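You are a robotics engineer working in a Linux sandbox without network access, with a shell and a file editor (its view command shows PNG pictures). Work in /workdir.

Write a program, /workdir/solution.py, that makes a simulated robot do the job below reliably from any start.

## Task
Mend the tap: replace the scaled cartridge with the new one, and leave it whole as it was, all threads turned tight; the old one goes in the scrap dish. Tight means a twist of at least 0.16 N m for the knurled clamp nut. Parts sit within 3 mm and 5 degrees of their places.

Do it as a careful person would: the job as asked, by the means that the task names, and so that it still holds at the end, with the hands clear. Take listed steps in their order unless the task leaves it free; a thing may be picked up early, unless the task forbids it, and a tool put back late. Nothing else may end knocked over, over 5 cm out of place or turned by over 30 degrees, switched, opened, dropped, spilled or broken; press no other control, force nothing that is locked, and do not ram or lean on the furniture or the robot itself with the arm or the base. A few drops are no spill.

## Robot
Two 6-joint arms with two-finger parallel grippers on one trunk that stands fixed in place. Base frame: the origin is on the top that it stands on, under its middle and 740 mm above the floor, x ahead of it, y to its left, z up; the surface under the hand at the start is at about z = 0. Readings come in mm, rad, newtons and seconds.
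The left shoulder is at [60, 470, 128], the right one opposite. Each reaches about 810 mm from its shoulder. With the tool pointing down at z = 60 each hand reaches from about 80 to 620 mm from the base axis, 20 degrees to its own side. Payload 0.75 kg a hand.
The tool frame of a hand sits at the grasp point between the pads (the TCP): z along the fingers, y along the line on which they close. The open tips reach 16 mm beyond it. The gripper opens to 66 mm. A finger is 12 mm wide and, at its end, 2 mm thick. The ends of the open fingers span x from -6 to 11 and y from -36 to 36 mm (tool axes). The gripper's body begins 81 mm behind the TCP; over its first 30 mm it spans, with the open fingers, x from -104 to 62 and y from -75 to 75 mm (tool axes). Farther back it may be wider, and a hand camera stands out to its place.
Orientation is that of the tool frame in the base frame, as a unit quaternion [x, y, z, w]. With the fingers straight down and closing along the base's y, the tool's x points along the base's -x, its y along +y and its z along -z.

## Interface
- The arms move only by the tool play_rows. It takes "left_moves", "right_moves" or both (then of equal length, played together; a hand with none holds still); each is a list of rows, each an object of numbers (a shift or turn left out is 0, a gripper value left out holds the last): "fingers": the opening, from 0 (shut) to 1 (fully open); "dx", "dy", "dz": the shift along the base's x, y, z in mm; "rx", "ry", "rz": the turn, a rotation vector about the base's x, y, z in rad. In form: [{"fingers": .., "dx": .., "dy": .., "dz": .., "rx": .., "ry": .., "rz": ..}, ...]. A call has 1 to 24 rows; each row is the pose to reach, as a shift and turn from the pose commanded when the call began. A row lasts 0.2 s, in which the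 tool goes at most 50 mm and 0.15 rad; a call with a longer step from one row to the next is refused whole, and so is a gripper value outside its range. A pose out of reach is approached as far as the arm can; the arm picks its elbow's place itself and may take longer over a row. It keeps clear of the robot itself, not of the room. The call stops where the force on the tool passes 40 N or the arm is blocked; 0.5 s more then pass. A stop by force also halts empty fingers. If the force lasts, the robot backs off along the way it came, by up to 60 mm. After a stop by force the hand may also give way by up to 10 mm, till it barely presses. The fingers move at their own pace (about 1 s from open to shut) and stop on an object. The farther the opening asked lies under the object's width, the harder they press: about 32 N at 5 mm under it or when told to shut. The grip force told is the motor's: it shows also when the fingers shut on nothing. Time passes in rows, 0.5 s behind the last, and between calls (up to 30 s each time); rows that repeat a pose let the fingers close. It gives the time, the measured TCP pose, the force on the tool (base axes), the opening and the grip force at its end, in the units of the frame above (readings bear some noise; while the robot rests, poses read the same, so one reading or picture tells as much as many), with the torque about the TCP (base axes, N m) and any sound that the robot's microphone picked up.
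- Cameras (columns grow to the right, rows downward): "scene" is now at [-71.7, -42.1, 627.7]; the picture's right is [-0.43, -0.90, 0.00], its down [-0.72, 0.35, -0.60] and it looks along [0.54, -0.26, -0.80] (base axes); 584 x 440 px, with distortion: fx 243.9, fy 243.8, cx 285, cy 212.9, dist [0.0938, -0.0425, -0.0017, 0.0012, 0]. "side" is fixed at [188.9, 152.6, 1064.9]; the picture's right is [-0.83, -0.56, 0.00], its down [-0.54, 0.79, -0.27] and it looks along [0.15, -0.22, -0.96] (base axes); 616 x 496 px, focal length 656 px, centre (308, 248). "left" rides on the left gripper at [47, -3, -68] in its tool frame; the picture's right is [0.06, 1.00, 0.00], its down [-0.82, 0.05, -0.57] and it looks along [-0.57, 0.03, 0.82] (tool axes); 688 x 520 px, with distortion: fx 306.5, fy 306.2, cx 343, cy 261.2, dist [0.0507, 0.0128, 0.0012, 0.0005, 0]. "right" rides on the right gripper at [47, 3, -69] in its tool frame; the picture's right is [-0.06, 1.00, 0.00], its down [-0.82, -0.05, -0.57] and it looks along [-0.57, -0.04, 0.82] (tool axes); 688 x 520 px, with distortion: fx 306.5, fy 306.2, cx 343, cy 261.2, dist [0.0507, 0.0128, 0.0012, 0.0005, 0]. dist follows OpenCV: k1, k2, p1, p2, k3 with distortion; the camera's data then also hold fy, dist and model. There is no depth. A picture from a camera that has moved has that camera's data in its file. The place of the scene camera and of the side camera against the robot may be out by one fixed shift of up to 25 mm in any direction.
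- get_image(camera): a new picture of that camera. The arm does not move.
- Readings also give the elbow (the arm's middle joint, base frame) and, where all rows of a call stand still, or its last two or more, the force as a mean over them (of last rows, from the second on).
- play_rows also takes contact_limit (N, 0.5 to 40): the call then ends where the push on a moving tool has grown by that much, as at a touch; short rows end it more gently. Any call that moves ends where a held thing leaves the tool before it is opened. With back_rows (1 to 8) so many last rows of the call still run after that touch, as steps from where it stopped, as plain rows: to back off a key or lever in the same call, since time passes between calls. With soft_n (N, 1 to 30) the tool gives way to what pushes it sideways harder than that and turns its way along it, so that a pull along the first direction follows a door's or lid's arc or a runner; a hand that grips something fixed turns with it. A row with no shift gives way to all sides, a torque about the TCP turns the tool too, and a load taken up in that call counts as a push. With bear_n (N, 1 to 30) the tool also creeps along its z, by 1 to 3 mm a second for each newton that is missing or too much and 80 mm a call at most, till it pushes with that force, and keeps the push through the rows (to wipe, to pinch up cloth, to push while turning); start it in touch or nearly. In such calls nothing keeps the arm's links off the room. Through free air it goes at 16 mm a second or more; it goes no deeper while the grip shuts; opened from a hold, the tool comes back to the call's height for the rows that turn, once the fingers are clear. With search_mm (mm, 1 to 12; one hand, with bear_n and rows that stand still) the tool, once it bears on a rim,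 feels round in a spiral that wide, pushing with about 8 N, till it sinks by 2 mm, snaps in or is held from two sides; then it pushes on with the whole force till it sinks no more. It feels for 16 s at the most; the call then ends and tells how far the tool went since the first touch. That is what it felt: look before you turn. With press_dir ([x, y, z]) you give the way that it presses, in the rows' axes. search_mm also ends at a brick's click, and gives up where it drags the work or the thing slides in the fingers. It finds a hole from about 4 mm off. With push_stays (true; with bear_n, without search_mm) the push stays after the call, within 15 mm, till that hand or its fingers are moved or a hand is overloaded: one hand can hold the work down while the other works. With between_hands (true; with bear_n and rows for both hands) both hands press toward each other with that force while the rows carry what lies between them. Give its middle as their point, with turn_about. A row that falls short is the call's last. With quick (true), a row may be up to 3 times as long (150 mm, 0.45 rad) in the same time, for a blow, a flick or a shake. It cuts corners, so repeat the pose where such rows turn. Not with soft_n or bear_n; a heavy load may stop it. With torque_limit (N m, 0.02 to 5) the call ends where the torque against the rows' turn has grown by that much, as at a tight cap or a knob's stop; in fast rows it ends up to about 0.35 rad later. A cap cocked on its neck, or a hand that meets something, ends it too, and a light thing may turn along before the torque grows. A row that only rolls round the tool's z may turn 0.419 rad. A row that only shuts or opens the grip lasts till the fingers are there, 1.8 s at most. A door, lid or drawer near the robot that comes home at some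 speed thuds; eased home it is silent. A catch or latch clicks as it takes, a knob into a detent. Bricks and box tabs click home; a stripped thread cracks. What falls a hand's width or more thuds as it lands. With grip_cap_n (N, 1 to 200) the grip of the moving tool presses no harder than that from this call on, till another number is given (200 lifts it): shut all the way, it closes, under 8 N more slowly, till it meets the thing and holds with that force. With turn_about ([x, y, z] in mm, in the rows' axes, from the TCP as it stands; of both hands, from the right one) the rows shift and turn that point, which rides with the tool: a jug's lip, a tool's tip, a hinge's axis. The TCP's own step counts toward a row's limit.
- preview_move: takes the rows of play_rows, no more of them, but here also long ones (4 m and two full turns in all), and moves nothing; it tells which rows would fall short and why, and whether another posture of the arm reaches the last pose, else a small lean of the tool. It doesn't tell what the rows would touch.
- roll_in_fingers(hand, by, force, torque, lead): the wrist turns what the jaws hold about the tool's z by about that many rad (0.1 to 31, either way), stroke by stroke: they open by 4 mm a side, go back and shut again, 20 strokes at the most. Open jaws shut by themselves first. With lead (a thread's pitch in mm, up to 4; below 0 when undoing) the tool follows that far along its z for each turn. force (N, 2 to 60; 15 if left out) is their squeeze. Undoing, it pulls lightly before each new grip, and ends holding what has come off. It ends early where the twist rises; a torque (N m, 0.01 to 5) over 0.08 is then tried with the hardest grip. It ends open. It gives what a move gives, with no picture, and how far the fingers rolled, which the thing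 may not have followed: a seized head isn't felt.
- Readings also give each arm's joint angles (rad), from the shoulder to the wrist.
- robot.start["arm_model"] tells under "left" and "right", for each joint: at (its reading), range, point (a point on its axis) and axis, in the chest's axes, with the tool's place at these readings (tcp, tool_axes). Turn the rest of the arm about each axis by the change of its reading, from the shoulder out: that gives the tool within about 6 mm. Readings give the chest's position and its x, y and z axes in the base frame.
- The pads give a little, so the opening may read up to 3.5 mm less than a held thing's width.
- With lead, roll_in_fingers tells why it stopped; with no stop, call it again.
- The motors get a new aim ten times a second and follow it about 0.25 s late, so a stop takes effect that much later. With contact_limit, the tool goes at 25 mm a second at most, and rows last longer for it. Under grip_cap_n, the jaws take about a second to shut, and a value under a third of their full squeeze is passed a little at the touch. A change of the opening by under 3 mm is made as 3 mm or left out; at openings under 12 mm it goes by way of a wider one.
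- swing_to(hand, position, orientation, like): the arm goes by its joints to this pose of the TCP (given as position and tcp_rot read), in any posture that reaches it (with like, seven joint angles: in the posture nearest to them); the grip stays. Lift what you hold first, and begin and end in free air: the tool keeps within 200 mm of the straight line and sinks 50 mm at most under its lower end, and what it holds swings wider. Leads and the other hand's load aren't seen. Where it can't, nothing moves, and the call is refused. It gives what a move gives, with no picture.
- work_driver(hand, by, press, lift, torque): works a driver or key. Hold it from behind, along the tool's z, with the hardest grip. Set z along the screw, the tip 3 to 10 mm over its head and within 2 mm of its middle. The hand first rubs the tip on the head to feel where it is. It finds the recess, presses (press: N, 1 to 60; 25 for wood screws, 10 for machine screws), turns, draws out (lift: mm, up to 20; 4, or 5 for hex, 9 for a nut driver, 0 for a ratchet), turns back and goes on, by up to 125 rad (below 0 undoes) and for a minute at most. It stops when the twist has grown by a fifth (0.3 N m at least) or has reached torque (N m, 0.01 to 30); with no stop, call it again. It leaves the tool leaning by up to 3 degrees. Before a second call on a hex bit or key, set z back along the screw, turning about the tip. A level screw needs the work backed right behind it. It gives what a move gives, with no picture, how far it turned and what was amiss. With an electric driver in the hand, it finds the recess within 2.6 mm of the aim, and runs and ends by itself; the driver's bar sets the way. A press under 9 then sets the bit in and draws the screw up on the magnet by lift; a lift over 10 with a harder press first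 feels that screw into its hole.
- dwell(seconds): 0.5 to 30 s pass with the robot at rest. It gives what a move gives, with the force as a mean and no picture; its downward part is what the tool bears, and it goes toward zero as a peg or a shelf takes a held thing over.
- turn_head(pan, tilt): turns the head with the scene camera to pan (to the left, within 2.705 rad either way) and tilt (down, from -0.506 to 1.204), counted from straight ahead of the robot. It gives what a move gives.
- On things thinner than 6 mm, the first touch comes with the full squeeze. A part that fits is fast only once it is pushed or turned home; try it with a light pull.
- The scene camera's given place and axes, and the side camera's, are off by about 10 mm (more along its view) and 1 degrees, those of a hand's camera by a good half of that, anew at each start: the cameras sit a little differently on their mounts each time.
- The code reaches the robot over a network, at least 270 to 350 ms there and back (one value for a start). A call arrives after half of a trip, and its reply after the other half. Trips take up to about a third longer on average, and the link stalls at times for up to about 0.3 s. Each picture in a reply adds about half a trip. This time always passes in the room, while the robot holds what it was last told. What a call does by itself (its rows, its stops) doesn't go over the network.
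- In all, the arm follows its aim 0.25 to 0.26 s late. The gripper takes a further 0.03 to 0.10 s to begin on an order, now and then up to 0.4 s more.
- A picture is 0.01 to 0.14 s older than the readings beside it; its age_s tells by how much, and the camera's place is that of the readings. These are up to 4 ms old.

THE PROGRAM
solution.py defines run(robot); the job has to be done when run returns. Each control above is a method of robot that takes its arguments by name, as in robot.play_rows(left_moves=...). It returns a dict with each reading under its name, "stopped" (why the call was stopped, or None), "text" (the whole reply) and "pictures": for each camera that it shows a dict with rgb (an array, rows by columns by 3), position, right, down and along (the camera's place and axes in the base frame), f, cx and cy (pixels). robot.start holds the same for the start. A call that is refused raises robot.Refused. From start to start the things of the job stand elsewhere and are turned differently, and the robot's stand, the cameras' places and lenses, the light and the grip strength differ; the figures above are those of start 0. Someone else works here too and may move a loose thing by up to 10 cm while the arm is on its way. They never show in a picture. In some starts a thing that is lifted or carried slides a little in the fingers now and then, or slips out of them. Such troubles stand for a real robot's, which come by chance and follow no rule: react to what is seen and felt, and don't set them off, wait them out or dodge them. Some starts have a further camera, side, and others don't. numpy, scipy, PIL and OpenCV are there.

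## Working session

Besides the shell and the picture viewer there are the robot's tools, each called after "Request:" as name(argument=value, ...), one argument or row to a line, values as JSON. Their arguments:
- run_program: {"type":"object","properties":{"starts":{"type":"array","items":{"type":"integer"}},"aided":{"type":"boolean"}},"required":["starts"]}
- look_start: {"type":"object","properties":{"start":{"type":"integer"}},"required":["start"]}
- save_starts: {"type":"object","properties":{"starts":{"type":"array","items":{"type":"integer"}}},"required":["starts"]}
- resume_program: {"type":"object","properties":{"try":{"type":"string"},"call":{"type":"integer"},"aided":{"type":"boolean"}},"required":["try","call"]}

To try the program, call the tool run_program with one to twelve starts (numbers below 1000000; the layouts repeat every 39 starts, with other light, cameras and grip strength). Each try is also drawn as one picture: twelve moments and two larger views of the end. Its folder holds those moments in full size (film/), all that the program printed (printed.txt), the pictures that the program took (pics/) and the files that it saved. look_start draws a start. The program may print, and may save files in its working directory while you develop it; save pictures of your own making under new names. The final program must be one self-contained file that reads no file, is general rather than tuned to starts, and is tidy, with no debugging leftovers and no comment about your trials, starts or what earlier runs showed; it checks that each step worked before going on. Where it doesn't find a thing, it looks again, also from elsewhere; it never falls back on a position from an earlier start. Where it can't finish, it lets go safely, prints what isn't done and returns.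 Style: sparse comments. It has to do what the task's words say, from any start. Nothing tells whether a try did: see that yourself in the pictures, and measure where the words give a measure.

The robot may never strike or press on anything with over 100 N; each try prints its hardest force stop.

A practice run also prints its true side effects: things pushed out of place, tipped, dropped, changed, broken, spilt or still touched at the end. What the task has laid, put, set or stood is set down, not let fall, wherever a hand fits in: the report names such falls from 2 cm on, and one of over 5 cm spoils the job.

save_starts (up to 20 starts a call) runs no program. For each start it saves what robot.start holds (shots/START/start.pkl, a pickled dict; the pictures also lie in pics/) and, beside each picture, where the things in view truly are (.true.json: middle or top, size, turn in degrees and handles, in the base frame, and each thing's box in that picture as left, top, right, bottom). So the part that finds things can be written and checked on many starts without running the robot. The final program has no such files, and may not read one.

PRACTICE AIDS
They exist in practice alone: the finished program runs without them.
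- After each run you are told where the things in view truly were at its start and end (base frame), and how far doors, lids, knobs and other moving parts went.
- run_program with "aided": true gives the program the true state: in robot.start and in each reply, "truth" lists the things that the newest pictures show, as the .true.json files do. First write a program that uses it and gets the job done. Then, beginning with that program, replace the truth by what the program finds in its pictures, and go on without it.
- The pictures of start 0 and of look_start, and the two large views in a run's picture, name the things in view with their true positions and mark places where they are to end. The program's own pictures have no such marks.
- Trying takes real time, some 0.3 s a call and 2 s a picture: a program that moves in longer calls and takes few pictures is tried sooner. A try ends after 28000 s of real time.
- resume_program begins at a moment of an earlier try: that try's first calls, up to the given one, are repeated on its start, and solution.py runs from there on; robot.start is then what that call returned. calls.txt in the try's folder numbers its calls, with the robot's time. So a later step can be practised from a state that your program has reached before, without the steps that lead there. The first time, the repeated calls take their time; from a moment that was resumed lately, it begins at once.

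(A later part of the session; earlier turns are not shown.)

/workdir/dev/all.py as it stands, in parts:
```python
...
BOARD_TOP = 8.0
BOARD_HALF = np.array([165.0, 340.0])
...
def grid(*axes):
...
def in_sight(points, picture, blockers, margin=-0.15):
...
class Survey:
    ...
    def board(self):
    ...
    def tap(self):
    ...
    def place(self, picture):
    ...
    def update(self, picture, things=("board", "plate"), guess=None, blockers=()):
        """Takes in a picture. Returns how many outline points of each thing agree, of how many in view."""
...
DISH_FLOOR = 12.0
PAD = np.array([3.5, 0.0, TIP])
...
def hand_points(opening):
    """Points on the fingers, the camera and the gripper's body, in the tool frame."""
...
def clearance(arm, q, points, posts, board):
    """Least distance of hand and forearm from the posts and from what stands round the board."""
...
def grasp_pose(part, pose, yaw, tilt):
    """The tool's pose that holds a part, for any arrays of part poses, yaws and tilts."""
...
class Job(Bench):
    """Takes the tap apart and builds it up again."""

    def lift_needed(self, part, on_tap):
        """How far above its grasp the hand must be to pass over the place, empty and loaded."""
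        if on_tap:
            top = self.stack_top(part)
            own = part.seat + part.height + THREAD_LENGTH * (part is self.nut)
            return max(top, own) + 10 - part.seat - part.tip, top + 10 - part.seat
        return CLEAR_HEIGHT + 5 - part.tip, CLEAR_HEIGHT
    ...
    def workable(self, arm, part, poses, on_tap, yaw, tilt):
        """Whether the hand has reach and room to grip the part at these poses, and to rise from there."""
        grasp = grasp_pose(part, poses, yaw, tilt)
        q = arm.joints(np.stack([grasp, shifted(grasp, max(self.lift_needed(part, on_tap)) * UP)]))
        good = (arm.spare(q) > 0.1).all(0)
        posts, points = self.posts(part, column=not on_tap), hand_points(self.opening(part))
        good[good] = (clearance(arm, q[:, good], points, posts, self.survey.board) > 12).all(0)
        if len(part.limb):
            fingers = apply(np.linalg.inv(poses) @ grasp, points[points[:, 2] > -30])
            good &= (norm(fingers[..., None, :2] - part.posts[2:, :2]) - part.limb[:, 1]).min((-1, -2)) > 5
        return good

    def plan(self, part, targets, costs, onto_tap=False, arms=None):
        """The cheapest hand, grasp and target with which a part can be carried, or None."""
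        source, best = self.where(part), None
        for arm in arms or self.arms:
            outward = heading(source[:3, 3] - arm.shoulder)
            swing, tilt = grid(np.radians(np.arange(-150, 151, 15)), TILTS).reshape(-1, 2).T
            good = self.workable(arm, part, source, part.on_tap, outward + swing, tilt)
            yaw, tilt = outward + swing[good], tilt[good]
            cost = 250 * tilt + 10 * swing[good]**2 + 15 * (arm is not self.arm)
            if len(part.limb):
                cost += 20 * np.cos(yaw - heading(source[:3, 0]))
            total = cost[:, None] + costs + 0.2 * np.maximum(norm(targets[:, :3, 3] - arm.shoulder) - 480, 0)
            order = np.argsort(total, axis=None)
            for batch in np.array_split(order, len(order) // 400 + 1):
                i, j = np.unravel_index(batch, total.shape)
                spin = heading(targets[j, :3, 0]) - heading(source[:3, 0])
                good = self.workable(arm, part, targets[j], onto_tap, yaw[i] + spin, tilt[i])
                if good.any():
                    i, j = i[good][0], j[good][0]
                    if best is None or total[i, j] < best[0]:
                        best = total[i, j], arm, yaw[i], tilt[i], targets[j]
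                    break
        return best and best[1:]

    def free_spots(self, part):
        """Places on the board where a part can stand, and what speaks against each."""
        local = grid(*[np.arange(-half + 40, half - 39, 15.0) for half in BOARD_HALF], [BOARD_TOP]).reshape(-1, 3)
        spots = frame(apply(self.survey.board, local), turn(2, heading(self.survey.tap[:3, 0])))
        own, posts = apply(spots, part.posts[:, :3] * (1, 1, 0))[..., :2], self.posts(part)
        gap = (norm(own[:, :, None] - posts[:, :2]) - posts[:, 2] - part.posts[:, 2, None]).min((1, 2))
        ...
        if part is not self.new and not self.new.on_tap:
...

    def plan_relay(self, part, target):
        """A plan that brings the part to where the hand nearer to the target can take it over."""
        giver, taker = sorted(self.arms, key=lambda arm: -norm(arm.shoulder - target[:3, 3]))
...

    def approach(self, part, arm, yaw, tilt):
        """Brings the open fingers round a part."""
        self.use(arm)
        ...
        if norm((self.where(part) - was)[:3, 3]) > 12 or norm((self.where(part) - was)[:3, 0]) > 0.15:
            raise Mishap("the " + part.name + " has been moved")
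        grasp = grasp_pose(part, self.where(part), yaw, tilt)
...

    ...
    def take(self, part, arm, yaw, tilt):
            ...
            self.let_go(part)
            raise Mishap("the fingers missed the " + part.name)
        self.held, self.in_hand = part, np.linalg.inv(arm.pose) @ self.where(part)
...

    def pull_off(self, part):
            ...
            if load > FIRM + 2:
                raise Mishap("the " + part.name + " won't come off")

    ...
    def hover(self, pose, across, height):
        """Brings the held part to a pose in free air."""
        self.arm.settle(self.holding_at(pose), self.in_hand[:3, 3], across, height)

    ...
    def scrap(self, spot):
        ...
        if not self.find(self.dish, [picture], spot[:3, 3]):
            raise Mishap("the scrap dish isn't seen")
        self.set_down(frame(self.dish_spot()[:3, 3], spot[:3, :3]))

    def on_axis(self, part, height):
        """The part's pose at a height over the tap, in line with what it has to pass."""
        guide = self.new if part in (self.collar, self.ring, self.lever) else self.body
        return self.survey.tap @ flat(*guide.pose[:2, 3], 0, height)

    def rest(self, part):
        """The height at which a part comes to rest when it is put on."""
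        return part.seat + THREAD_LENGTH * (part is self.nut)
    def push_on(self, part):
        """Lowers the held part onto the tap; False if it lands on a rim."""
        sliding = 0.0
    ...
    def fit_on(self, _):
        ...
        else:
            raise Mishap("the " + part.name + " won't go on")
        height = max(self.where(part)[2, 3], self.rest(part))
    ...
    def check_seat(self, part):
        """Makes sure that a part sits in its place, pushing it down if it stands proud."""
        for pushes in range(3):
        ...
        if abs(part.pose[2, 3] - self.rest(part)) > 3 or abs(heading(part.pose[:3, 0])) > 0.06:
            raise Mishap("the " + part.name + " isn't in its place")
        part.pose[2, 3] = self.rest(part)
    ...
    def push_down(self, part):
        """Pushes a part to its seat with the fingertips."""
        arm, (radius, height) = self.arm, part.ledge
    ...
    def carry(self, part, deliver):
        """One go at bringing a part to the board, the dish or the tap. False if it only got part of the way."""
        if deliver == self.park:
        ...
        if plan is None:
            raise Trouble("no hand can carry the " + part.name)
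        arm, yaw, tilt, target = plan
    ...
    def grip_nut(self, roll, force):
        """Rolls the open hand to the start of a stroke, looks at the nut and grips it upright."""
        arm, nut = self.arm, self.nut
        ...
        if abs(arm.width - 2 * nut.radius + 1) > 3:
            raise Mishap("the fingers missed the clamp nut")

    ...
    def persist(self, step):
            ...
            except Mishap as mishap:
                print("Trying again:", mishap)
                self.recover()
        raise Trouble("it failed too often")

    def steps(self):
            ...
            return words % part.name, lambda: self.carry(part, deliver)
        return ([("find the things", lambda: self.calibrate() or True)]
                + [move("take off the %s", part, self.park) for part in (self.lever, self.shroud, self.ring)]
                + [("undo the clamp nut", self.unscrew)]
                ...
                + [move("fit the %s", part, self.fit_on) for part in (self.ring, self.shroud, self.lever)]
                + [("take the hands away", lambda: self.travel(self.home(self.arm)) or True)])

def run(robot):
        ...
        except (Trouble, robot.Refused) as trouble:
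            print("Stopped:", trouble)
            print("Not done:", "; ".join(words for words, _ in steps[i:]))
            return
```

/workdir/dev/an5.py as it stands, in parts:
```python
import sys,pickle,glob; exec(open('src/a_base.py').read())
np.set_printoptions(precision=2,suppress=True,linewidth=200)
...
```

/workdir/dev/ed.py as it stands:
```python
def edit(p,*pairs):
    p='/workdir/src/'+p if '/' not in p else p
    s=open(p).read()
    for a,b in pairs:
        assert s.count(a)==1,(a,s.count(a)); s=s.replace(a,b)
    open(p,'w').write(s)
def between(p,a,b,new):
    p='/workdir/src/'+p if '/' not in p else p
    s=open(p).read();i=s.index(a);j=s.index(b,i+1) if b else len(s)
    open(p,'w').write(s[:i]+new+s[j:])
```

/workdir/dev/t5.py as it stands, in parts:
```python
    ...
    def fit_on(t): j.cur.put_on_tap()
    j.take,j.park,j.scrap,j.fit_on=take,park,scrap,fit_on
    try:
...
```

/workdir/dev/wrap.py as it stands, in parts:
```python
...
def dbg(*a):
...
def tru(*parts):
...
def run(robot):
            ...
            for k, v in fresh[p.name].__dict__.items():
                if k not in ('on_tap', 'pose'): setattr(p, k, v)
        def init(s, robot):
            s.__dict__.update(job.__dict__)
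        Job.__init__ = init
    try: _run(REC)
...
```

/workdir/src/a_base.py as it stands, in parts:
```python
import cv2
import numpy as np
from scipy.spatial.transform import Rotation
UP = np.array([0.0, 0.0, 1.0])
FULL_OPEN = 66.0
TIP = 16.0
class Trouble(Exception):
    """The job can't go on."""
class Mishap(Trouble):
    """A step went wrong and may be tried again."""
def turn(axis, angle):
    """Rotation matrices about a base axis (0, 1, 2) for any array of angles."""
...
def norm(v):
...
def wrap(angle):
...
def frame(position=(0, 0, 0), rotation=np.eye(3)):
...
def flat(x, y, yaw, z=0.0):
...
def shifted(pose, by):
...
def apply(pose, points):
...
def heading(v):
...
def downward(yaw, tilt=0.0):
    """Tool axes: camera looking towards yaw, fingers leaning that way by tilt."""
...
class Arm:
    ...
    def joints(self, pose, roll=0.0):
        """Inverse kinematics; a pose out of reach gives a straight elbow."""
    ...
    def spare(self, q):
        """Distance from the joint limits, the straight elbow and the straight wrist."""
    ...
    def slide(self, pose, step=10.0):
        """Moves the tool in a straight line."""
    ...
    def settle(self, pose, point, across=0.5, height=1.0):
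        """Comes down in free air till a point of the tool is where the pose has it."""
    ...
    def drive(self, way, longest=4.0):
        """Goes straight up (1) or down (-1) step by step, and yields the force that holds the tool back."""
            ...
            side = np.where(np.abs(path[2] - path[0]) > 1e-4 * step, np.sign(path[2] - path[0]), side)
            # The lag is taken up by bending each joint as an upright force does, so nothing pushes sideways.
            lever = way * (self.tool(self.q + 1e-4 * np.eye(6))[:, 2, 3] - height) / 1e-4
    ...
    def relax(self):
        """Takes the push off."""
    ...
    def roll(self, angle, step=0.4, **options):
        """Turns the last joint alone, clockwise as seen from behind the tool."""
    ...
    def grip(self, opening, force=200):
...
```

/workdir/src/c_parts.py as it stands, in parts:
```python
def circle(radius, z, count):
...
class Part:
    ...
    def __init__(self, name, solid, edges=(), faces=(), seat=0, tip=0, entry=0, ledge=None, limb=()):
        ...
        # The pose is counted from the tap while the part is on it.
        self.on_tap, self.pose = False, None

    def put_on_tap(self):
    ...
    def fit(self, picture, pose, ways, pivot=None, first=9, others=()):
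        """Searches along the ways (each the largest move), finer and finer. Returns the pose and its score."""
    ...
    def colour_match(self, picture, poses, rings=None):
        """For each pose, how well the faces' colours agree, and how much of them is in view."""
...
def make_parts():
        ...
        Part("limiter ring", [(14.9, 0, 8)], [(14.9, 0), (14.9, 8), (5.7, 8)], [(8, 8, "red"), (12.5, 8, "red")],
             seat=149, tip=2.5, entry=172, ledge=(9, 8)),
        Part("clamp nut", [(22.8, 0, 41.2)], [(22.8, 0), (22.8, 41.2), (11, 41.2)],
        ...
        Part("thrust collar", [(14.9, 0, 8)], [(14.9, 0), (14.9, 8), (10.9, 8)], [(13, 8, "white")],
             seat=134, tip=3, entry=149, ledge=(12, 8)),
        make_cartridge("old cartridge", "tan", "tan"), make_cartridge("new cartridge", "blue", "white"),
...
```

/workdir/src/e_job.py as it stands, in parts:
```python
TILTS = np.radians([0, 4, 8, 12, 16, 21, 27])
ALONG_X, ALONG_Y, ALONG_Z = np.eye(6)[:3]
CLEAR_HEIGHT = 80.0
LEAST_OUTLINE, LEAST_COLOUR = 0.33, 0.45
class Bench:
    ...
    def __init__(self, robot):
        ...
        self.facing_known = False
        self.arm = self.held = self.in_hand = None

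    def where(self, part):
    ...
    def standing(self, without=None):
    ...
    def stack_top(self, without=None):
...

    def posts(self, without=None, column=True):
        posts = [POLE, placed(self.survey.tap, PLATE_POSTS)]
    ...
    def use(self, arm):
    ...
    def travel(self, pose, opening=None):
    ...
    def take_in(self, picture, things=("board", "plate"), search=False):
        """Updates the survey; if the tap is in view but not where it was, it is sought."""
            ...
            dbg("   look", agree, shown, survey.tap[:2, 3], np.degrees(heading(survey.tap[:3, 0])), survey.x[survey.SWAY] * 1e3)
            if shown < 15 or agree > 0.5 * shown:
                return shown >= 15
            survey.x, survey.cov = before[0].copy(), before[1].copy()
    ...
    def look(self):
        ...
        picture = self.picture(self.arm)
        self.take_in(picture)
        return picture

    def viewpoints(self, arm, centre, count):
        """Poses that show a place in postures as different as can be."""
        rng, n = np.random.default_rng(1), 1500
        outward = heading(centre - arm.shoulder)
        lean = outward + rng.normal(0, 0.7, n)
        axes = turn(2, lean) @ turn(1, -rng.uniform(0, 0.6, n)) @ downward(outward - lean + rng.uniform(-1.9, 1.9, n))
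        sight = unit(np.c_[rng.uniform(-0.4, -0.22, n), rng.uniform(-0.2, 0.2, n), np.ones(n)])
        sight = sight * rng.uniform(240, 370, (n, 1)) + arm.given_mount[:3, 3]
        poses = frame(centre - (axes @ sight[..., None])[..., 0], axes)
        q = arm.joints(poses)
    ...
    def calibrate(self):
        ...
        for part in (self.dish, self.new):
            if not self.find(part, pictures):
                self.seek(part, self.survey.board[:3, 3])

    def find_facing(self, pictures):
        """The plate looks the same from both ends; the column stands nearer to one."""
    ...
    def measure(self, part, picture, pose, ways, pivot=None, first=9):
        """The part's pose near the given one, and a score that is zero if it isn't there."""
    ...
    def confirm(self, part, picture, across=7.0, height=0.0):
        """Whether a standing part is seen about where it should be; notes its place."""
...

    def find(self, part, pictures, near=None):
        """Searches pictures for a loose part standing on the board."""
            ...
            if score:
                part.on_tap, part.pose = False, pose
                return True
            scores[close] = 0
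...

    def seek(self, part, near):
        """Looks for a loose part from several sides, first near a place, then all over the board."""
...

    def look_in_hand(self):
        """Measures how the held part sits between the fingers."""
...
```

```bash
cd /workdir/dev && cat > ../src/f_job.py <<'EOF'


THREAD_LENGTH = 4.6
STROKE = 5.6
SNUG, TIGHT = 0.2, 0.33
FIRM = 28.0
NUT_GRIP = np.array([1.5, 0.0, TIP])


class Job(Bench):
    """Takes the tap apart and builds it up again."""

    def clear_height(self, part, on_tap):
        """The height at which fingertips, or a held part, pass over the part's place."""
        return max(self.stack_top(part), self.rest(part) + part.height) + 10 if on_tap else CLEAR_HEIGHT + 13

    def rest(self, part):
        """The height at which a part comes to rest when it is put on."""
        return part.seat + THREAD_LENGTH * (part is self.nut)

    def lifts(self, part, on_tap):
        """How far above its grasp the hand must be to leave the place, empty and loaded."""
        foot = part.seat if on_tap else BOARD_TOP
        return (self.clear_height(part, on_tap) - foot - part.tip,
                self.stack_top(part) + 10 - foot if on_tap else CLEAR_HEIGHT)

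    def opening(self, part):
        return min(FULL_OPEN, 2 * part.radius + 18)

    def workable(self, arm, part, poses, on_tap, yaw, tilt, room=12.0):
        """Whether the hand has reach and room to grip the part at these poses, and to rise from there."""
        grasp = grasp_pose(part, poses, yaw, tilt)
        q = arm.joints(np.stack([grasp, shifted(grasp, max(self.lifts(part, on_tap)) * UP)]))
        good = (arm.spare(q) > room / 120).all(0)
        posts, points = self.posts(part, column=not on_tap), hand_points(self.opening(part))
        good[good] = (clearance(arm, q[:, good], points, posts, self.survey.board) > room).all(0)
        if len(part.limb):
            fingers = apply(np.linalg.inv(poses) @ grasp, points[points[:, 2] > -30])
            good &= (norm(fingers[..., None, :2] - part.posts[2:, :2]) - part.limb[:, 1]).min((-1, -2)) > 0.4 * room
        return good

    def plan(self, part, targets, costs, onto_tap=False, arms=None):
        """The cheapest hand, grasp and target with which a part can be carried, or None."""
        source, best = self.where(part), None
        tilts = TILTS[TILTS < 0.3] if part.on_tap or onto_tap else TILTS
        for arm in arms or self.arms:
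            outward = heading(source[:3, 3] - arm.shoulder)
            swing, tilt = grid(np.radians(np.arange(-150, 151, 15)), tilts).reshape(-1, 2).T
            good = self.workable(arm, part, source, part.on_tap, outward + swing, tilt)
            yaw, tilt = outward + swing[good], tilt[good]
            cost = 250 * tilt + 10 * swing[good]**2 + 15 * (arm is not self.arm)
            if len(part.limb):
                cost += 20 * np.cos(yaw - heading(source[:3, 0]))
            total = cost[:, None] + costs + 0.2 * np.maximum(norm(targets[:, :3, 3] - arm.shoulder) - 480, 0)
            order = np.argsort(total, axis=None)
            for batch in np.array_split(order, len(order) // 400 + 1):
                i, j = np.unravel_index(batch, total.shape)
                spin = heading(targets[j, :3, 0]) - heading(source[:3, 0])
                good = self.workable(arm, part, targets[j], onto_tap, yaw[i] + spin, tilt[i])
                if good.any():
                    i, j = i[good][0], j[good][0]
                    if best is None or total[i, j] < best[0]:
                        best = total[i, j], arm, yaw[i], tilt[i], targets[j]
                    break
        return best and best[1:]

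    def gaps(self, part, spots):
        """The room between the part, standing at each spot, and the other things."""
        own, posts = apply(spots, part.posts[:, :3] * (1, 1, 0))[..., :2], self.posts(part)
        return (norm(own[:, :, None] - posts[:, :2]) - posts[:, 2] - part.posts[:, 2, None]).min((1, 2))

    def free_spots(self, part):
        """Places on the board where a part can stand, and what speaks against each."""
        local = grid(*[np.arange(-half + 40, half - 39, 15.0) for half in BOARD_HALF], [BOARD_TOP]).reshape(-1, 3)
        spots = frame(apply(self.survey.board, local), turn(2, heading(self.survey.tap[:3, 0])))
        gap = self.gaps(part, spots)
        costs = 0.1 * norm(spots[:, :2, 3] - self.survey.tap[:2, 3]) + 1.5 * np.maximum(65 - gap, 0)
        if part is not self.new and not self.new.on_tap:
            own = apply(spots, part.posts[:, :3] * (1, 1, 0))[..., :2]
            costs += 1.5 * np.maximum(130 - norm(own - self.new.pose[:2, 3]).min(1), 0)
        return spots[gap > 22], costs[gap > 22]

    def plan_relay(self, part, target):
        """A plan that brings the part to where the hand nearer to the target can take it over."""
        giver, taker = sorted(self.arms, key=lambda arm: -norm(arm.shoulder - target[:3, 3]))
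        spots, costs = self.free_spots(part)
        far = norm(spots[:, :3, 3] - taker.shoulder)
        costs = costs + 0.6 * np.maximum(far - 460, 0)
        return self.plan(part, spots[far < 620], costs[far < 620], arms=[giver]) or self.plan(part, spots, costs)

    def approach(self, part, arm, yaw, tilt):
        """Brings the open fingers round a part."""
        self.use(arm)
        was, above = self.where(part), self.lifts(part, part.on_tap)[0] * UP
        self.travel(shifted(grasp_pose(part, was, yaw, tilt), above), self.opening(part))
        self.expect(part, self.look())
        tru(part)
        now = self.where(part)
        if norm((now - was)[:3, 3]) > 12 or norm((now - was)[:3, 0]) > 0.15:
            raise Mishap("the " + part.name + " has been moved")
        if not self.workable(arm, part, now[None], part.on_tap, np.array([yaw]), np.array([tilt]), 3.0):
            raise Mishap("there is no room to grip the " + part.name)
        grasp, height = grasp_pose(part, now, yaw, tilt), min(3.0, 0.2 * part.height)
        arm.settle(shifted(grasp, above), PAD, 3.0, 9.0)
        self.around = part
        arm.settle(shifted(grasp, 1.5 * UP), PAD, 2.0, 3.0)
        self.expect(part, self.look(), 4.0)
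        arm.settle(grasp_pose(part, self.where(part), yaw, tilt), PAD, 1.2, height)

    def take(self, part, arm, yaw, tilt):
        self.approach(part, arm, yaw, tilt)
        above = shifted(arm.pose, self.lifts(part, part.on_tap)[1] * UP)
        arm.grip(0, 25 if part.height < 10 else 200)
        dbg("   grip", arm.width, arm.squeeze)
        if not -5 < arm.width - 2 * part.radius < 2:
            raise Mishap("the fingers missed the " + part.name)
        self.held, self.in_hand = part, np.linalg.inv(arm.pose) @ self.where(part)
        self.in_hand[1, 3] = 0
        if part.on_tap:
            self.pull_off(part)
        arm.slide(above, 7.0)
        part.on_tap, self.around = False, None
        self.look_in_hand()

    def pull_off(self, part):
        for load in self.arm.drive(1, 8.0):
            if self.where(part)[2, 3] > min(part.entry, part.seat + 18):
                return
            if load > (12 if part is self.nut else FIRM + 2):
                raise Mishap("the " + part.name + " won't come off")

    def holding_at(self, pose):
        return pose @ np.linalg.inv(self.in_hand)

    def hover(self, pose, across, height):
        """Brings the held part to a pose in free air."""
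        self.arm.settle(self.holding_at(pose), self.in_hand[:3, 3], across, height)

    def let_go(self, on_tap, height):
        """Leaves the held part standing at a height."""
        part, pose = self.held, self.where(self.held)
        pose = flat(*pose[:2, 3], heading(pose[:3, 0]), height)
        part.on_tap, part.pose = on_tap, np.linalg.inv(self.survey.tap) @ pose if on_tap else pose
        self.held, self.around = None, part
        self.withdraw()

    def withdraw(self):
        """Opens the fingers and rises clear of the part that they are round."""
        arm, part = self.arm, self.around
        arm.relax()
        arm.grip(self.opening(part))
        rise = self.clear_height(part, part.on_tap) - apply(arm.pose, [PAD])[0, 2]
        arm.slide(shifted(arm.pose, max(rise, 0) * UP))
        self.around = None

    def set_down(self, spot):
        part = self.held
        self.hover(shifted(spot, 3.5 * UP), 3.0, 3.0)
        for load in self.arm.drive(-1, 3.0):
            gap = self.where(part)[2, 3] - spot[2, 3]
            if load > 3 + 5 * (gap > 2.5) or gap < -8:
                break
        dbg("   down at", self.where(part)[:3, 3])
        self.let_go(False, spot[2, 3])
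        self.expect(part, self.look())
        tru(part)

    def can_stand(self, spots, room):
        """Whether the held part can be set down at the spots."""
        tool = self.holding_at(spots)
        yaw, tilt = heading(-tool[:, :3, 0]), np.arcsin(tool[:, 2, 0])
        return self.workable(self.arm, self.held, spots, False, yaw, tilt, room) & (self.gaps(self.held, spots) > room)

    def park(self, spot):
        self.travel(self.holding_at(shifted(spot, CLEAR_HEIGHT * UP)))
        self.look_in_hand()
        if not self.can_stand(spot[None], 3.0):
            raise Mishap("the place for the " + self.held.name + " is taken")
        self.set_down(spot)

    def dish_spot(self):
        return frame(self.dish.pose[:3, 3] * (1, 1, 0) + DISH_FLOOR * UP, self.where(self.old)[:3, :3])

    def scrap(self, spot):
        self.travel(self.holding_at(shifted(spot, CLEAR_HEIGHT * UP)))
        self.dish.lost = not self.find(self.dish, [self.look_in_hand()], spot[:3, 3])
        if self.dish.lost:
            raise Mishap("the scrap dish isn't seen")
        if norm(self.dish_spot()[:3, 3] - spot[:3, 3]) > 15:
            raise Mishap("the scrap dish has been moved")
        self.set_down(frame(self.dish_spot()[:3, 3], spot[:3, :3]))

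    def push_on(self, part):
        """Lowers the held part onto the tap; False if it lands on a rim."""
        sliding = 0.0
        for load in self.arm.drive(-1, 8.0 if part is self.shroud else 4.0):
            height = self.where(part)[2, 3]
            if height > part.entry - 2.5:
                if load > 10:
                    return False
            elif height > self.rest(part) + 1 and part.ledge:
                sliding = load
                if load > FIRM:
                    return True
            elif load > min(sliding + 6, FIRM) or height < part.seat - 3:
                return True

    def fit_on(self, _):
        arm, part = self.arm, self.held
        self.travel(self.holding_at(self.on_axis(part, self.stack_top() + 10)))
        self.look_in_hand()
        self.hover(self.on_axis(part, self.stack_top() + 10), 2.0, 6.0)
        for aside in np.vstack([np.zeros((2, 3)), circle(1.0, 0, 5), circle(2.0, 0, 8)]):
            if self.where(part)[2, 3] > part.entry + 20:
                self.hover(self.on_axis(part, part.entry + 10), 1.5, 4.0)
                self.look_in_hand()
            self.hover(shifted(self.on_axis(part, part.entry + 4), aside), 0.4, 2.5)
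            if self.push_on(part):
                self.let_go(True, max(self.where(part)[2, 3], self.rest(part)))
                return self.check_seat(part)
            arm.relax()
            arm.slide(shifted(arm.pose, (part.entry + 12 - self.where(part)[2, 3]) * UP))
            self.look_in_hand()
        raise Mishap("the " + part.name + " won't go on")

    def check_seat(self, part):
        """Makes sure that a part sits in its place, pushing it down if it stands proud."""
        for pushes in range(3):
            picture = self.look()
            self.expect(part, picture, 4.0, 8.0)
            tru(part, self.body, self.new)
            if part.pose[2, 3] < self.rest(part) + 1.2 + pushes or not part.ledge or pushes == 2:
                break
            self.push_down(part)
        if abs(part.pose[2, 3] - self.rest(part)) > 3 or part is self.lever and abs(heading(part.pose[:3, 0])) > 0.06:
            raise Mishap("the " + part.name + " isn't in its place")
        part.pose = flat(*part.pose[:2, 3], 0, self.rest(part))
        self.confirm(part, picture, 2.0)
        self.find_stem(picture)

    def push_down(self, part):
        """Pushes a part to its seat with the fingertips."""
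        arm, (radius, height) = self.arm, part.ledge
        axes, self.around = arm.pose[:3, :3], part
        arm.grip(2 * radius - 1)
        arm.settle(frame(self.where(part)[:3, 3] + (height + 6) * UP - axes @ PAD, axes), PAD, 0.5, 2.5)
        for load in arm.drive(-1):
            if load > FIRM or apply(arm.pose, [PAD])[0, 2] < part.seat + height - 4:
                break
        arm.relax()
        arm.slide(shifted(arm.pose, 6 * UP))
        part.pose[2, 3] = part.seat
        self.withdraw()

    def find_stem(self, picture):
        pose, score = self.new.fit(picture, self.where(self.new), [2.5 * ALONG_X, 2.5 * ALONG_Y], others=self.standing(self.new))
        dbg("   stem", score, (np.linalg.inv(self.survey.tap) @ pose)[:3, 3])
        if score > LEAST_OUTLINE:
            self.new.pose = np.linalg.inv(self.survey.tap) @ pose

    def carry(self, part, deliver):
        """One go at bringing a part to the board, the dish or the tap. False if it only got part of the way."""
        if deliver == self.park:
            plan = self.plan(part, *self.free_spots(part))
            target = self.where(part)
        else:
            target = self.dish_spot() if deliver == self.scrap else self.on_axis(part, part.seat)
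            plan = self.plan(part, target[None], np.zeros(1), deliver == self.fit_on)
        direct = plan is not None
        plan = plan or self.plan_relay(part, target)
        if plan is None:
            raise Trouble("no hand can carry the " + part.name)
        arm, yaw, tilt, target = plan
        dbg(" plan", part.name, direct, arm.side, np.degrees([yaw, tilt]), target[:3, 3])
        self.take(part, arm, yaw, tilt)
        (deliver if direct else self.park)(target)
        return direct

    @contextmanager
    def at_nut(self):
        """Has the open fingers round the nut meanwhile."""
        arm = min(self.arms, key=lambda arm: norm(arm.shoulder - self.survey.tap[:3, 3]))
        yaw = np.full(len(TILTS), heading(self.survey.tap[:3, 3] - arm.shoulder))
        tilt = TILTS[self.workable(arm, self.nut, self.where(self.nut), True, yaw, TILTS).argmax()]
        self.approach(self.nut, arm, yaw[0], tilt)
        way_in = arm.pose
        try:
            yield arm
        finally:
            self.release_nut(0.0)
            arm.slide(way_in)
            self.withdraw()

    def release_nut(self, roll):
        arm = self.arm
        if arm.width < 2 * self.nut.radius + 8:
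            arm.relax()
            arm.grip(self.opening(self.nut))
        arm.roll(roll - arm.sense * arm.reading[5])

    def grip_nut(self, roll, force):
        """Rolls the open hand to the start of a stroke, looks at the nut and grips it upright."""
        arm, nut = self.arm, self.nut

        def centre(across):
            axes = downward(heading(-arm.pose[:3, 0]))
            arm.settle(frame(self.survey.tap[:3, 3] + (nut.seat + nut.tip + 2) * UP - axes @ NUT_GRIP, axes), NUT_GRIP, across, 4.0)

        if arm.width > 2 * nut.radius + 8:
            centre(2.5)
        self.release_nut(roll)
        self.expect(nut, self.look(), 3.0, 3.0)
        tru(nut, self.body)
        centre(0.7)
        arm.grip(0, force)
        dbg("   grip", arm.width, arm.squeeze, arm.moment)
        if abs(arm.width - 2 * nut.radius + 1) > 3:
            raise Mishap("the fingers missed the clamp nut")

    def unscrew(self):
        with self.at_nut() as arm:
            for _ in range(4):
                self.grip_nut(STROKE / 2, 200)
                arm.roll(-STROKE)
                dbg("   stroke", arm.moment, arm.force, arm.width, arm.pose[:3, 3])
        self.nut.pose[2, 3] = self.rest(self.nut)

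    def twist(self, angle, steps, torque):
        """Turns the nut clockwise, step by step; True once it resists with the torque."""
        for _ in range(steps):
            self.arm.roll(angle)
            dbg("   turn", self.arm.sense * self.arm.reading[5], self.arm.moment, self.arm.force, self.arm.width, self.arm.pose[2, 3])
            if self.arm.moment[2] > torque:
                return True
        return False

    def screw(self):
        """Runs the nut down with a light grip and tightens it with a hard one. True if it is tight and fully down."""
        tight = False
        with self.at_nut() as arm:
            for stroke in range(7):
                self.grip_nut(-STROKE / 2, 18)
                next(arm.drive(-1, 3.0))
                steps = 8 if stroke > 2 else 3
                if self.twist(STROKE / steps, steps, SNUG):
                    arm.grip(0)
                    tight = self.twist(0.04, 7, TIGHT)
                if tight:
                    break
        picture = self.look()
        self.expect(self.nut, picture, 3.0, 5.0)
        tru(self.nut, self.body, self.new)
        if not tight or self.nut.pose[2, 3] > self.nut.seat + 2:
            return False
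        self.nut.pose[2, 3] = self.nut.seat
        self.find_stem(picture)
        return True

    def take_off(self, part):
        if part is self.nut and part.on_tap:
            self.unscrew()
        return not part.on_tap or self.carry(part, self.park)

    def discard(self, part):
        return norm((self.where(part) - self.dish.pose)[:2, 3]) < 30 or self.carry(part, self.scrap)

    def put_on(self, part):
        if part is not self.nut:
            return self.carry(part, self.fit_on)
        if not part.on_tap and not self.carry(part, self.fit_on):
            return False
        return self.screw() or not self.take_off(part)

    def free_hand(self):
        """Leaves whatever is held in a safe place, and rises clear."""
        arm, part = self.arm, self.held
        if part:
            pose = self.where(part)
            on_tap = norm((pose - self.survey.tap)[:2, 3]) < 15 and pose[2, 3] < part.entry - 1
            if on_tap or arm.width < 5:
                part.lost = True
                return self.let_go(on_tap, max(pose[2, 3], part.seat) if on_tap else BOARD_TOP)
            part.on_tap = False
            spots, costs = self.free_spots(part)
            costs = costs + 0.3 * norm(spots[:, :3, 3] - pose[:3, 3]) + 1e3 * ~self.can_stand(spots, 10.0)
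            self.travel(self.holding_at(shifted(spots[costs.argmin()], CLEAR_HEIGHT * UP)))
            self.set_down(spots[costs.argmin()])
        elif self.around:
            self.withdraw()

    def recover(self):
        self.free_hand()
        if self.arm:
            self.arm.swing(self.arm.command)
        for part in self.parts:
            if part.lost:
                self.locate(part)

    def persist(self, step):
        upset = False
        for _ in range(10):
            try:
                if upset:
                    self.recover()
                upset = False
                if step():
                    return
            except (Mishap, self.robot.Refused) as mishap:
                print("Trying again:", mishap)
                upset = True
        raise Trouble("it failed too often")

    def retire(self):
        self.free_hand()
        self.use(None)
        return True

    def steps(self):
        stack = [self.collar, self.nut, self.ring, self.shroud, self.lever]
        return ([("find the things", self.calibrate)]
                + [("take off the " + part.name, partial(self.take_off, part)) for part in stack[::-1]]
                + [("put the old cartridge in the scrap dish", partial(self.discard, self.old))]
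                + [("fit the " + part.name, partial(self.put_on, part)) for part in [self.new] + stack]
                + [("take the hands away", self.retire)])


def run(robot):
    job = Job(robot)
    steps = job.steps()
    for i, (_, step) in enumerate(steps):
        try:
            job.persist(step)
        except Trouble as trouble:
            print("Stopped:", trouble)
            print("Not done:", "; ".join(words for words, _ in steps[i:-1]))
            with suppress(Trouble, robot.Refused):
                job.retire()
            return
EOF
python3 - <<'EOF'
from ed import *
edit('a_base.py',("import cv2\n","from contextlib import contextmanager, suppress\nfrom functools import partial\n\nimport cv2\n"))
edit('c_parts.py',("self.on_tap, self.pose = False, None\n","self.on_tap, self.pose, self.lost = False, None, False\n"),
("seat=149, tip=2.5","seat=149, tip=3.5"),("seat=134, tip=3,","seat=134, tip=4,"))
edit('e_job.py',("        self.arm = self.held = self.in_hand = None\n","        self.arm = self.held = self.in_hand = self.around = None\n"),
('''    def posts(self, without''','''    def on_axis(self, part, height):
        """The part's pose at a height over the tap, in line with what it has to pass."""
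        guide = self.new if self.new.on_tap and part in (self.collar, self.ring, self.lever) else self.body
        return self.survey.tap @ flat(*guide.pose[:2, 3], 0, height)

    def posts(self, without'''),
("if shown < 15 or agree > 0.5 * shown:\n                return shown >= 15","if shown < 24 or agree > 0.45 * shown:\n                return shown >= 15 and agree > 0.45 * shown"),
('''        self.take_in(picture)
        return picture
''','''        self.take_in(picture)
        for part, pose in self.standing(self.held):
            if not part.on_tap and not part.lost and self.is_gone(part, picture):
                self.find(part, [picture], pose[:3, 3])
        return picture

    def is_gone(self, part, picture):
        """Whether the picture shows the part's place clearly, without the part."""
        agree, shown = part.colour_match(picture, part.pose)
        top = apply(part.pose, circle(part.faces[-1][0], part.faces[-1][1], 8))
        return agree < 0.2 and shown > 0.8 and in_sight(top, picture, self.standing(part)).all()
'''),
('''            if not self.find(part, pictures):
                self.seek(part, self.survey.board[:3, 3])
''','''            if not self.find(part, pictures):
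                self.seek(part, self.survey.board[:3, 3])
        return True
'''),
('''    def find(self, part, pictures, near=None):''','''    def expect(self, part, picture, across=7.0, height=0.0):
        if not self.confirm(part, picture, across, height):
            part.lost = True
            raise Mishap("the " + part.name + " isn't where it should be")

    def find(self, part, pictures, near=None):'''),
("                part.on_tap, part.pose = False, pose\n                return True","                part.on_tap, part.pose, part.lost = False, pose, False\n                return True"))
between('e_job.py','    def seek(self, part, near):','    def look_in_hand','''    def find_on_tap(self, part, picture):
        pose, score = self.measure(part, picture, self.on_axis(part, part.seat + 7), [5 * ALONG_X, 5 * ALONG_Y, 10 * ALONG_Z], first=11)
        if score:
            part.on_tap, part.pose, part.lost = True, np.linalg.inv(self.survey.tap) @ pose, False
        return score > 0

    def locate(self, part):
        """Finds a lost part again."""
        near, picture = self.where(part)[:3, 3] * (1, 1, 0), self.look()
        at_tap = part.edges and norm(near - self.survey.tap[:3, 3]) < 60
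        if not (at_tap and self.find_on_tap(part, picture) or self.find(part, [picture], near)):
            self.seek(part, near + BOARD_TOP * UP, at_tap)

    def seek(self, part, near, at_tap=False):
        """Looks for a part from several sides, first near a place, then all over the board."""
        centres = [near] + list(apply(self.survey.board, [(0, y, BOARD_TOP) for y in (-220, 0, 220)]))
        for centre in centres:
            self.use(min(self.arms, key=lambda arm: norm(arm.shoulder - centre)))
            for pose in self.viewpoints(self.arm, centre, 3):
                self.travel(pose, FULL_OPEN)
                picture = self.look()
                if self.find(part, [picture]) or at_tap and self.find_on_tap(part, picture):
                    return
        raise Trouble("the " + part.name + " was not found")

''')
edit('/workdir/dev/wrap.py',("if k not in ('on_tap', 'pose'): setattr(p, k, v)","if k not in ('on_tap', 'pose') and not (k == 'lost' and hasattr(p, k)): setattr(p, k, v)"),
("            s.__dict__.update(job.__dict__)\n","            s.around = None; s.__dict__.update(job.__dict__)\n"))
EOF
sed -i 's/j.take,j.park/j.take,j.park/' t5.py; python3 t5.py | cut -c1-130
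```

```text
0 lev:r0 shr:r4 lim:r0 cla:r0 thr:r16 old:r0 new:l0 new:l0 new:l0 new:l0 FAIL loop | nut spare 0.25 room 24 0.5
1 lev:l0 shr:l0 lim:l0 cla:l0 thr:l0 old:l0 old:r0 new:r0 new:l8 thr:l0 cla:l0 lim:l0 shr:l0 lev:l0 | nut spare 0.25 room 24 0.4
2 lev:l0 shr:l0 lim:l0 cla:l0 thr:l0 old:r12 new:r12 thr:l0 cla:l0 lim:l0 shr:l0 lev:l0 | nut spare 0.25 room 24 0.4
3 lev:l4 shr:l8 lim:l0 cla:l4 thr:l0 old:l0 old:r0 new:l16 thr:l0 cla:l4 lim:l0 shr:l8 lev:l4 | nut spare 0.25 room 24 0.4
4 lev:l0 shr:l0 lim:r0 cla:r0 thr:r0 old:r0 new:r0 thr:r0 cla:r0 lim:r0 shr:l0 lev:l0 | nut spare 0.25 room 24 0.4
5 lev:l8 shr:l8 lim:l8 cla:l8 thr:l8 old:r12 new:r12 thr:l8 cla:l8 lim:l8 shr:l8 lev:l8 | nut spare 0.25 room 24 0.3
6 lev:r0 shr:r0 lim:r0 cla:r0 thr:r0 old:r0 new:r0 thr:r0 cla:r0 lim:r0 shr:r0 lev:r0 | nut spare 0.25 room 24 0.3
7 lev:l0 shr:l4 lim:l0 cla:l0 thr:l0 old:r12 new:r12 thr:l0 cla:l0 lim:l0 shr:l4 lev:l0 | nut spare 0.25 room 24 0.4
8 lev:l0 shr:l0 lim:l0 cla:l0 thr:l0 old:l0 old:r0 new:r4 new:l0 thr:l0 cla:l0 lim:l0 shr:l0 lev:l0 | nut spare 0.25 room 24 0.4
9 lev:l0 shr:l0 lim:l0 cla:l0 thr:l0 old:l0 old:r0 new:l0 thr:l0 cla:l0 lim:l0 shr:l0 lev:l0 | nut spare 0.25 room 24 0.3
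10 lev:l0 shr:l0 lim:l0 cla:l0 thr:l0 old:l0 old:r0 new:r0 new:l0 thr:l0 cla:l0 lim:l0 shr:l0 lev:l0 | nut spare 0.25 room 24 0.4
11 lev:l0 shr:l0 lim:l0 cla:l0 thr:l0 old:l0 old:r0 new:r4 new:l0 thr:l0 cla:l0 lim:l0 shr:l0 lev:l0 | nut spare 0.25 room 24 0.4
12 lev:l0 shr:l0 lim:l0 cla:l0 thr:l0 old:r16 new:r16 thr:l0 cla:l0 lim:l0 shr:l0 lev:l0 | nut spare 0.25 room 24 0.3
13 lev:l0 shr:l0 lim:l0 cla:l0 thr:l0 old:r12 new:r12 thr:l0 cla:l0 lim:l0 shr:l0 lev:l0 | nut spare 0.25 room 24 0.4
14 lev:l0 shr:l0 lim:l0 cla:l0 thr:l0 old:l0 old:r0 new:r0 new:l4 thr:l0 cla:l0 lim:l0 shr:l0 lev:l0 | nut spare 0.25 room 24 0.4
15 lev:l0 shr:l0 lim:l0 cla:l0 thr:l0 old:r4 new:r4 thr:l0 cla:l0 lim:l0 shr:l0 lev:l0 | nut spare 0.25 room 24 0.4
16 lev:r0 shr:r0 lim:r0 cla:r0 thr:r0 old:r0 new:r0 thr:r0 cla:r0 lim:r0 shr:r0 lev:r0 | nut spare 0.25 room 24 0.2
17 lev:l0 shr:l0 lim:l0 cla:l0 thr:l0 old:l4 old:r0 new:r8 new:l4 thr:l0 cla:l0 lim:l0 shr:l0 lev:l0 | nut spare 0.25 room 24 0.4
18 lev:r0 shr:r0 lim:l12 cla:l16 thr:l12 old:r0 new:r0 thr:l12 cla:l16 lim:r12 shr:r0 lev:r0 | nut spare 0.25 room 24 0.4
19 lev:r0 shr:r0 lim:r0 cla:r0 thr:r0 old:r0 new:r0 thr:r0 cla:r0 lim:r0 shr:r0 lev:r0 | nut spare 0.25 room 24 0.2
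20 lev:l4 shr:r0 lim:l4 cla:l4 thr:l4 old:r0 new:r0 thr:l4 cla:l4 lim:l0 shr:r0 lev:l4 | nut spare 0.25 room 24 0.4
21 lev:l0 shr:l0 lim:l0 cla:l0 thr:l0 old:l0 old:r0 new:r16 thr:l0 cla:l0 lim:l0 shr:l0 lev:l0 | nut spare 0.25 room 24 0.4
22 lev:l4 shr:l8 lim:l4 cla:l4 thr:r8 old:r8 new:r8 thr:r8 cla:l4 lim:l0 shr:l8 lev:l4 | nut spare 0.25 room 24 0.4
23 lev:r0 shr:r0 lim:r0 cla:r0 thr:r0 old:r0 new:r0 thr:r0 cla:r0 lim:r0 shr:r0 lev:r0 | nut spare 0.25 room 24 0.3
24 lev:r0 shr:r0 lim:r0 cla:r0 thr:r4 old:r0 new:r0 thr:r4 cla:r0 lim:r0 shr:r0 lev:r0 | nut spare 0.25 room 24 0.3
25 lev:l8 shr:l12 lim:l8 cla:l8 thr:r4 old:r4 new:r4 thr:r4 cla:l8 lim:l8 shr:l12 lev:l8 | nut spare 0.25 room 24 0.4
26 lev:l0 shr:l0 lim:l0 cla:l0 thr:l0 old:l0 old:r0 new:r0 new:l4 thr:l0 cla:l0 lim:l0 shr:l0 lev:l0 | nut spare 0.25 room 24 0.4
27 lev:l0 shr:l0 lim:l0 cla:l0 thr:l0 old:l0 old:r0 new:r0 new:l0 thr:l0 cla:l0 lim:l0 shr:l0 lev:l0 | nut spare 0.25 room 24 0.4
28 lev:l12 shr:l12 lim:l8 cla:l12 thr:l8 old:l8 old:r0 new:r0 new:l8 thr:l8 cla:l12 lim:l8 shr:l12 lev:l12 | nut spare 0.25 room 2
29 lev:l0 shr:l0 lim:l0 cla:l0 thr:l0 old:l8 old:r0 new:r0 new:l0 thr:l0 cla:l0 lim:l0 shr:l0 lev:l0 | nut spare 0.25 room 24 0.4
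30 lev:l0 shr:l0 lim:l0 cla:l0 thr:l0 old:r8 new:r8 thr:l0 cla:l0 lim:l0 shr:l0 lev:l0 | nut spare 0.25 room 24 0.4
31 lev:l0 shr:l0 lim:l0 cla:l0 thr:l0 old:r16 new:r16 thr:l0 cla:l0 lim:l0 shr:l0 lev:l0 | nut spare 0.25 room 24 0.4
32 lev:l0 shr:l0 lim:l0 cla:l0 thr:l0 old:l4 old:r0 new:l12 thr:l0 cla:l0 lim:l0 shr:l0 lev:l0 | nut spare 0.25 room 24 0.4
33 lev:r0 shr:r0 lim:r0 cla:r0 thr:l16 old:r0 new:r0 thr:l16 cla:r0 lim:r0 shr:r0 lev:r0 | nut spare 0.25 room 24 0.3
34 lev:r0 shr:r0 lim:l12 cla:l16 thr:l12 old:r0 new:r0 thr:l12 cla:l16 lim:l12 shr:r0 lev:r0 | nut spare 0.25 room 24 0.3
35 lev:l0 shr:l0 lim:l0 cla:l0 thr:l0 old:l0 old:r0 new:r12 new:l0 thr:l0 cla:l0 lim:l0 shr:l0 lev:l0 | nut spare 0.25 room 24 0.4
36 lev:l0 shr:l0 lim:l0 cla:l0 thr:l0 old:l0 old:r0 new:l16 thr:l0 cla:l0 lim:l0 shr:l0 lev:l0 | nut spare 0.25 room 24 0.4
37 lev:l0 shr:l0 lim:l0 cla:l0 thr:l0 old:l0 old:r0 new:r0 new:l0 thr:l0 cla:l0 lim:l0 shr:l0 lev:l0 | nut spare 0.25 room 24 0.4
38 lev:l0 shr:l0 lim:l0 cla:l0 thr:l0 old:l4 old:r0 new:r8 new:l4 thr:l0 cla:l0 lim:l0 shr:l0 lev:l0 | nut spare 0.25 room 24 0.4
```

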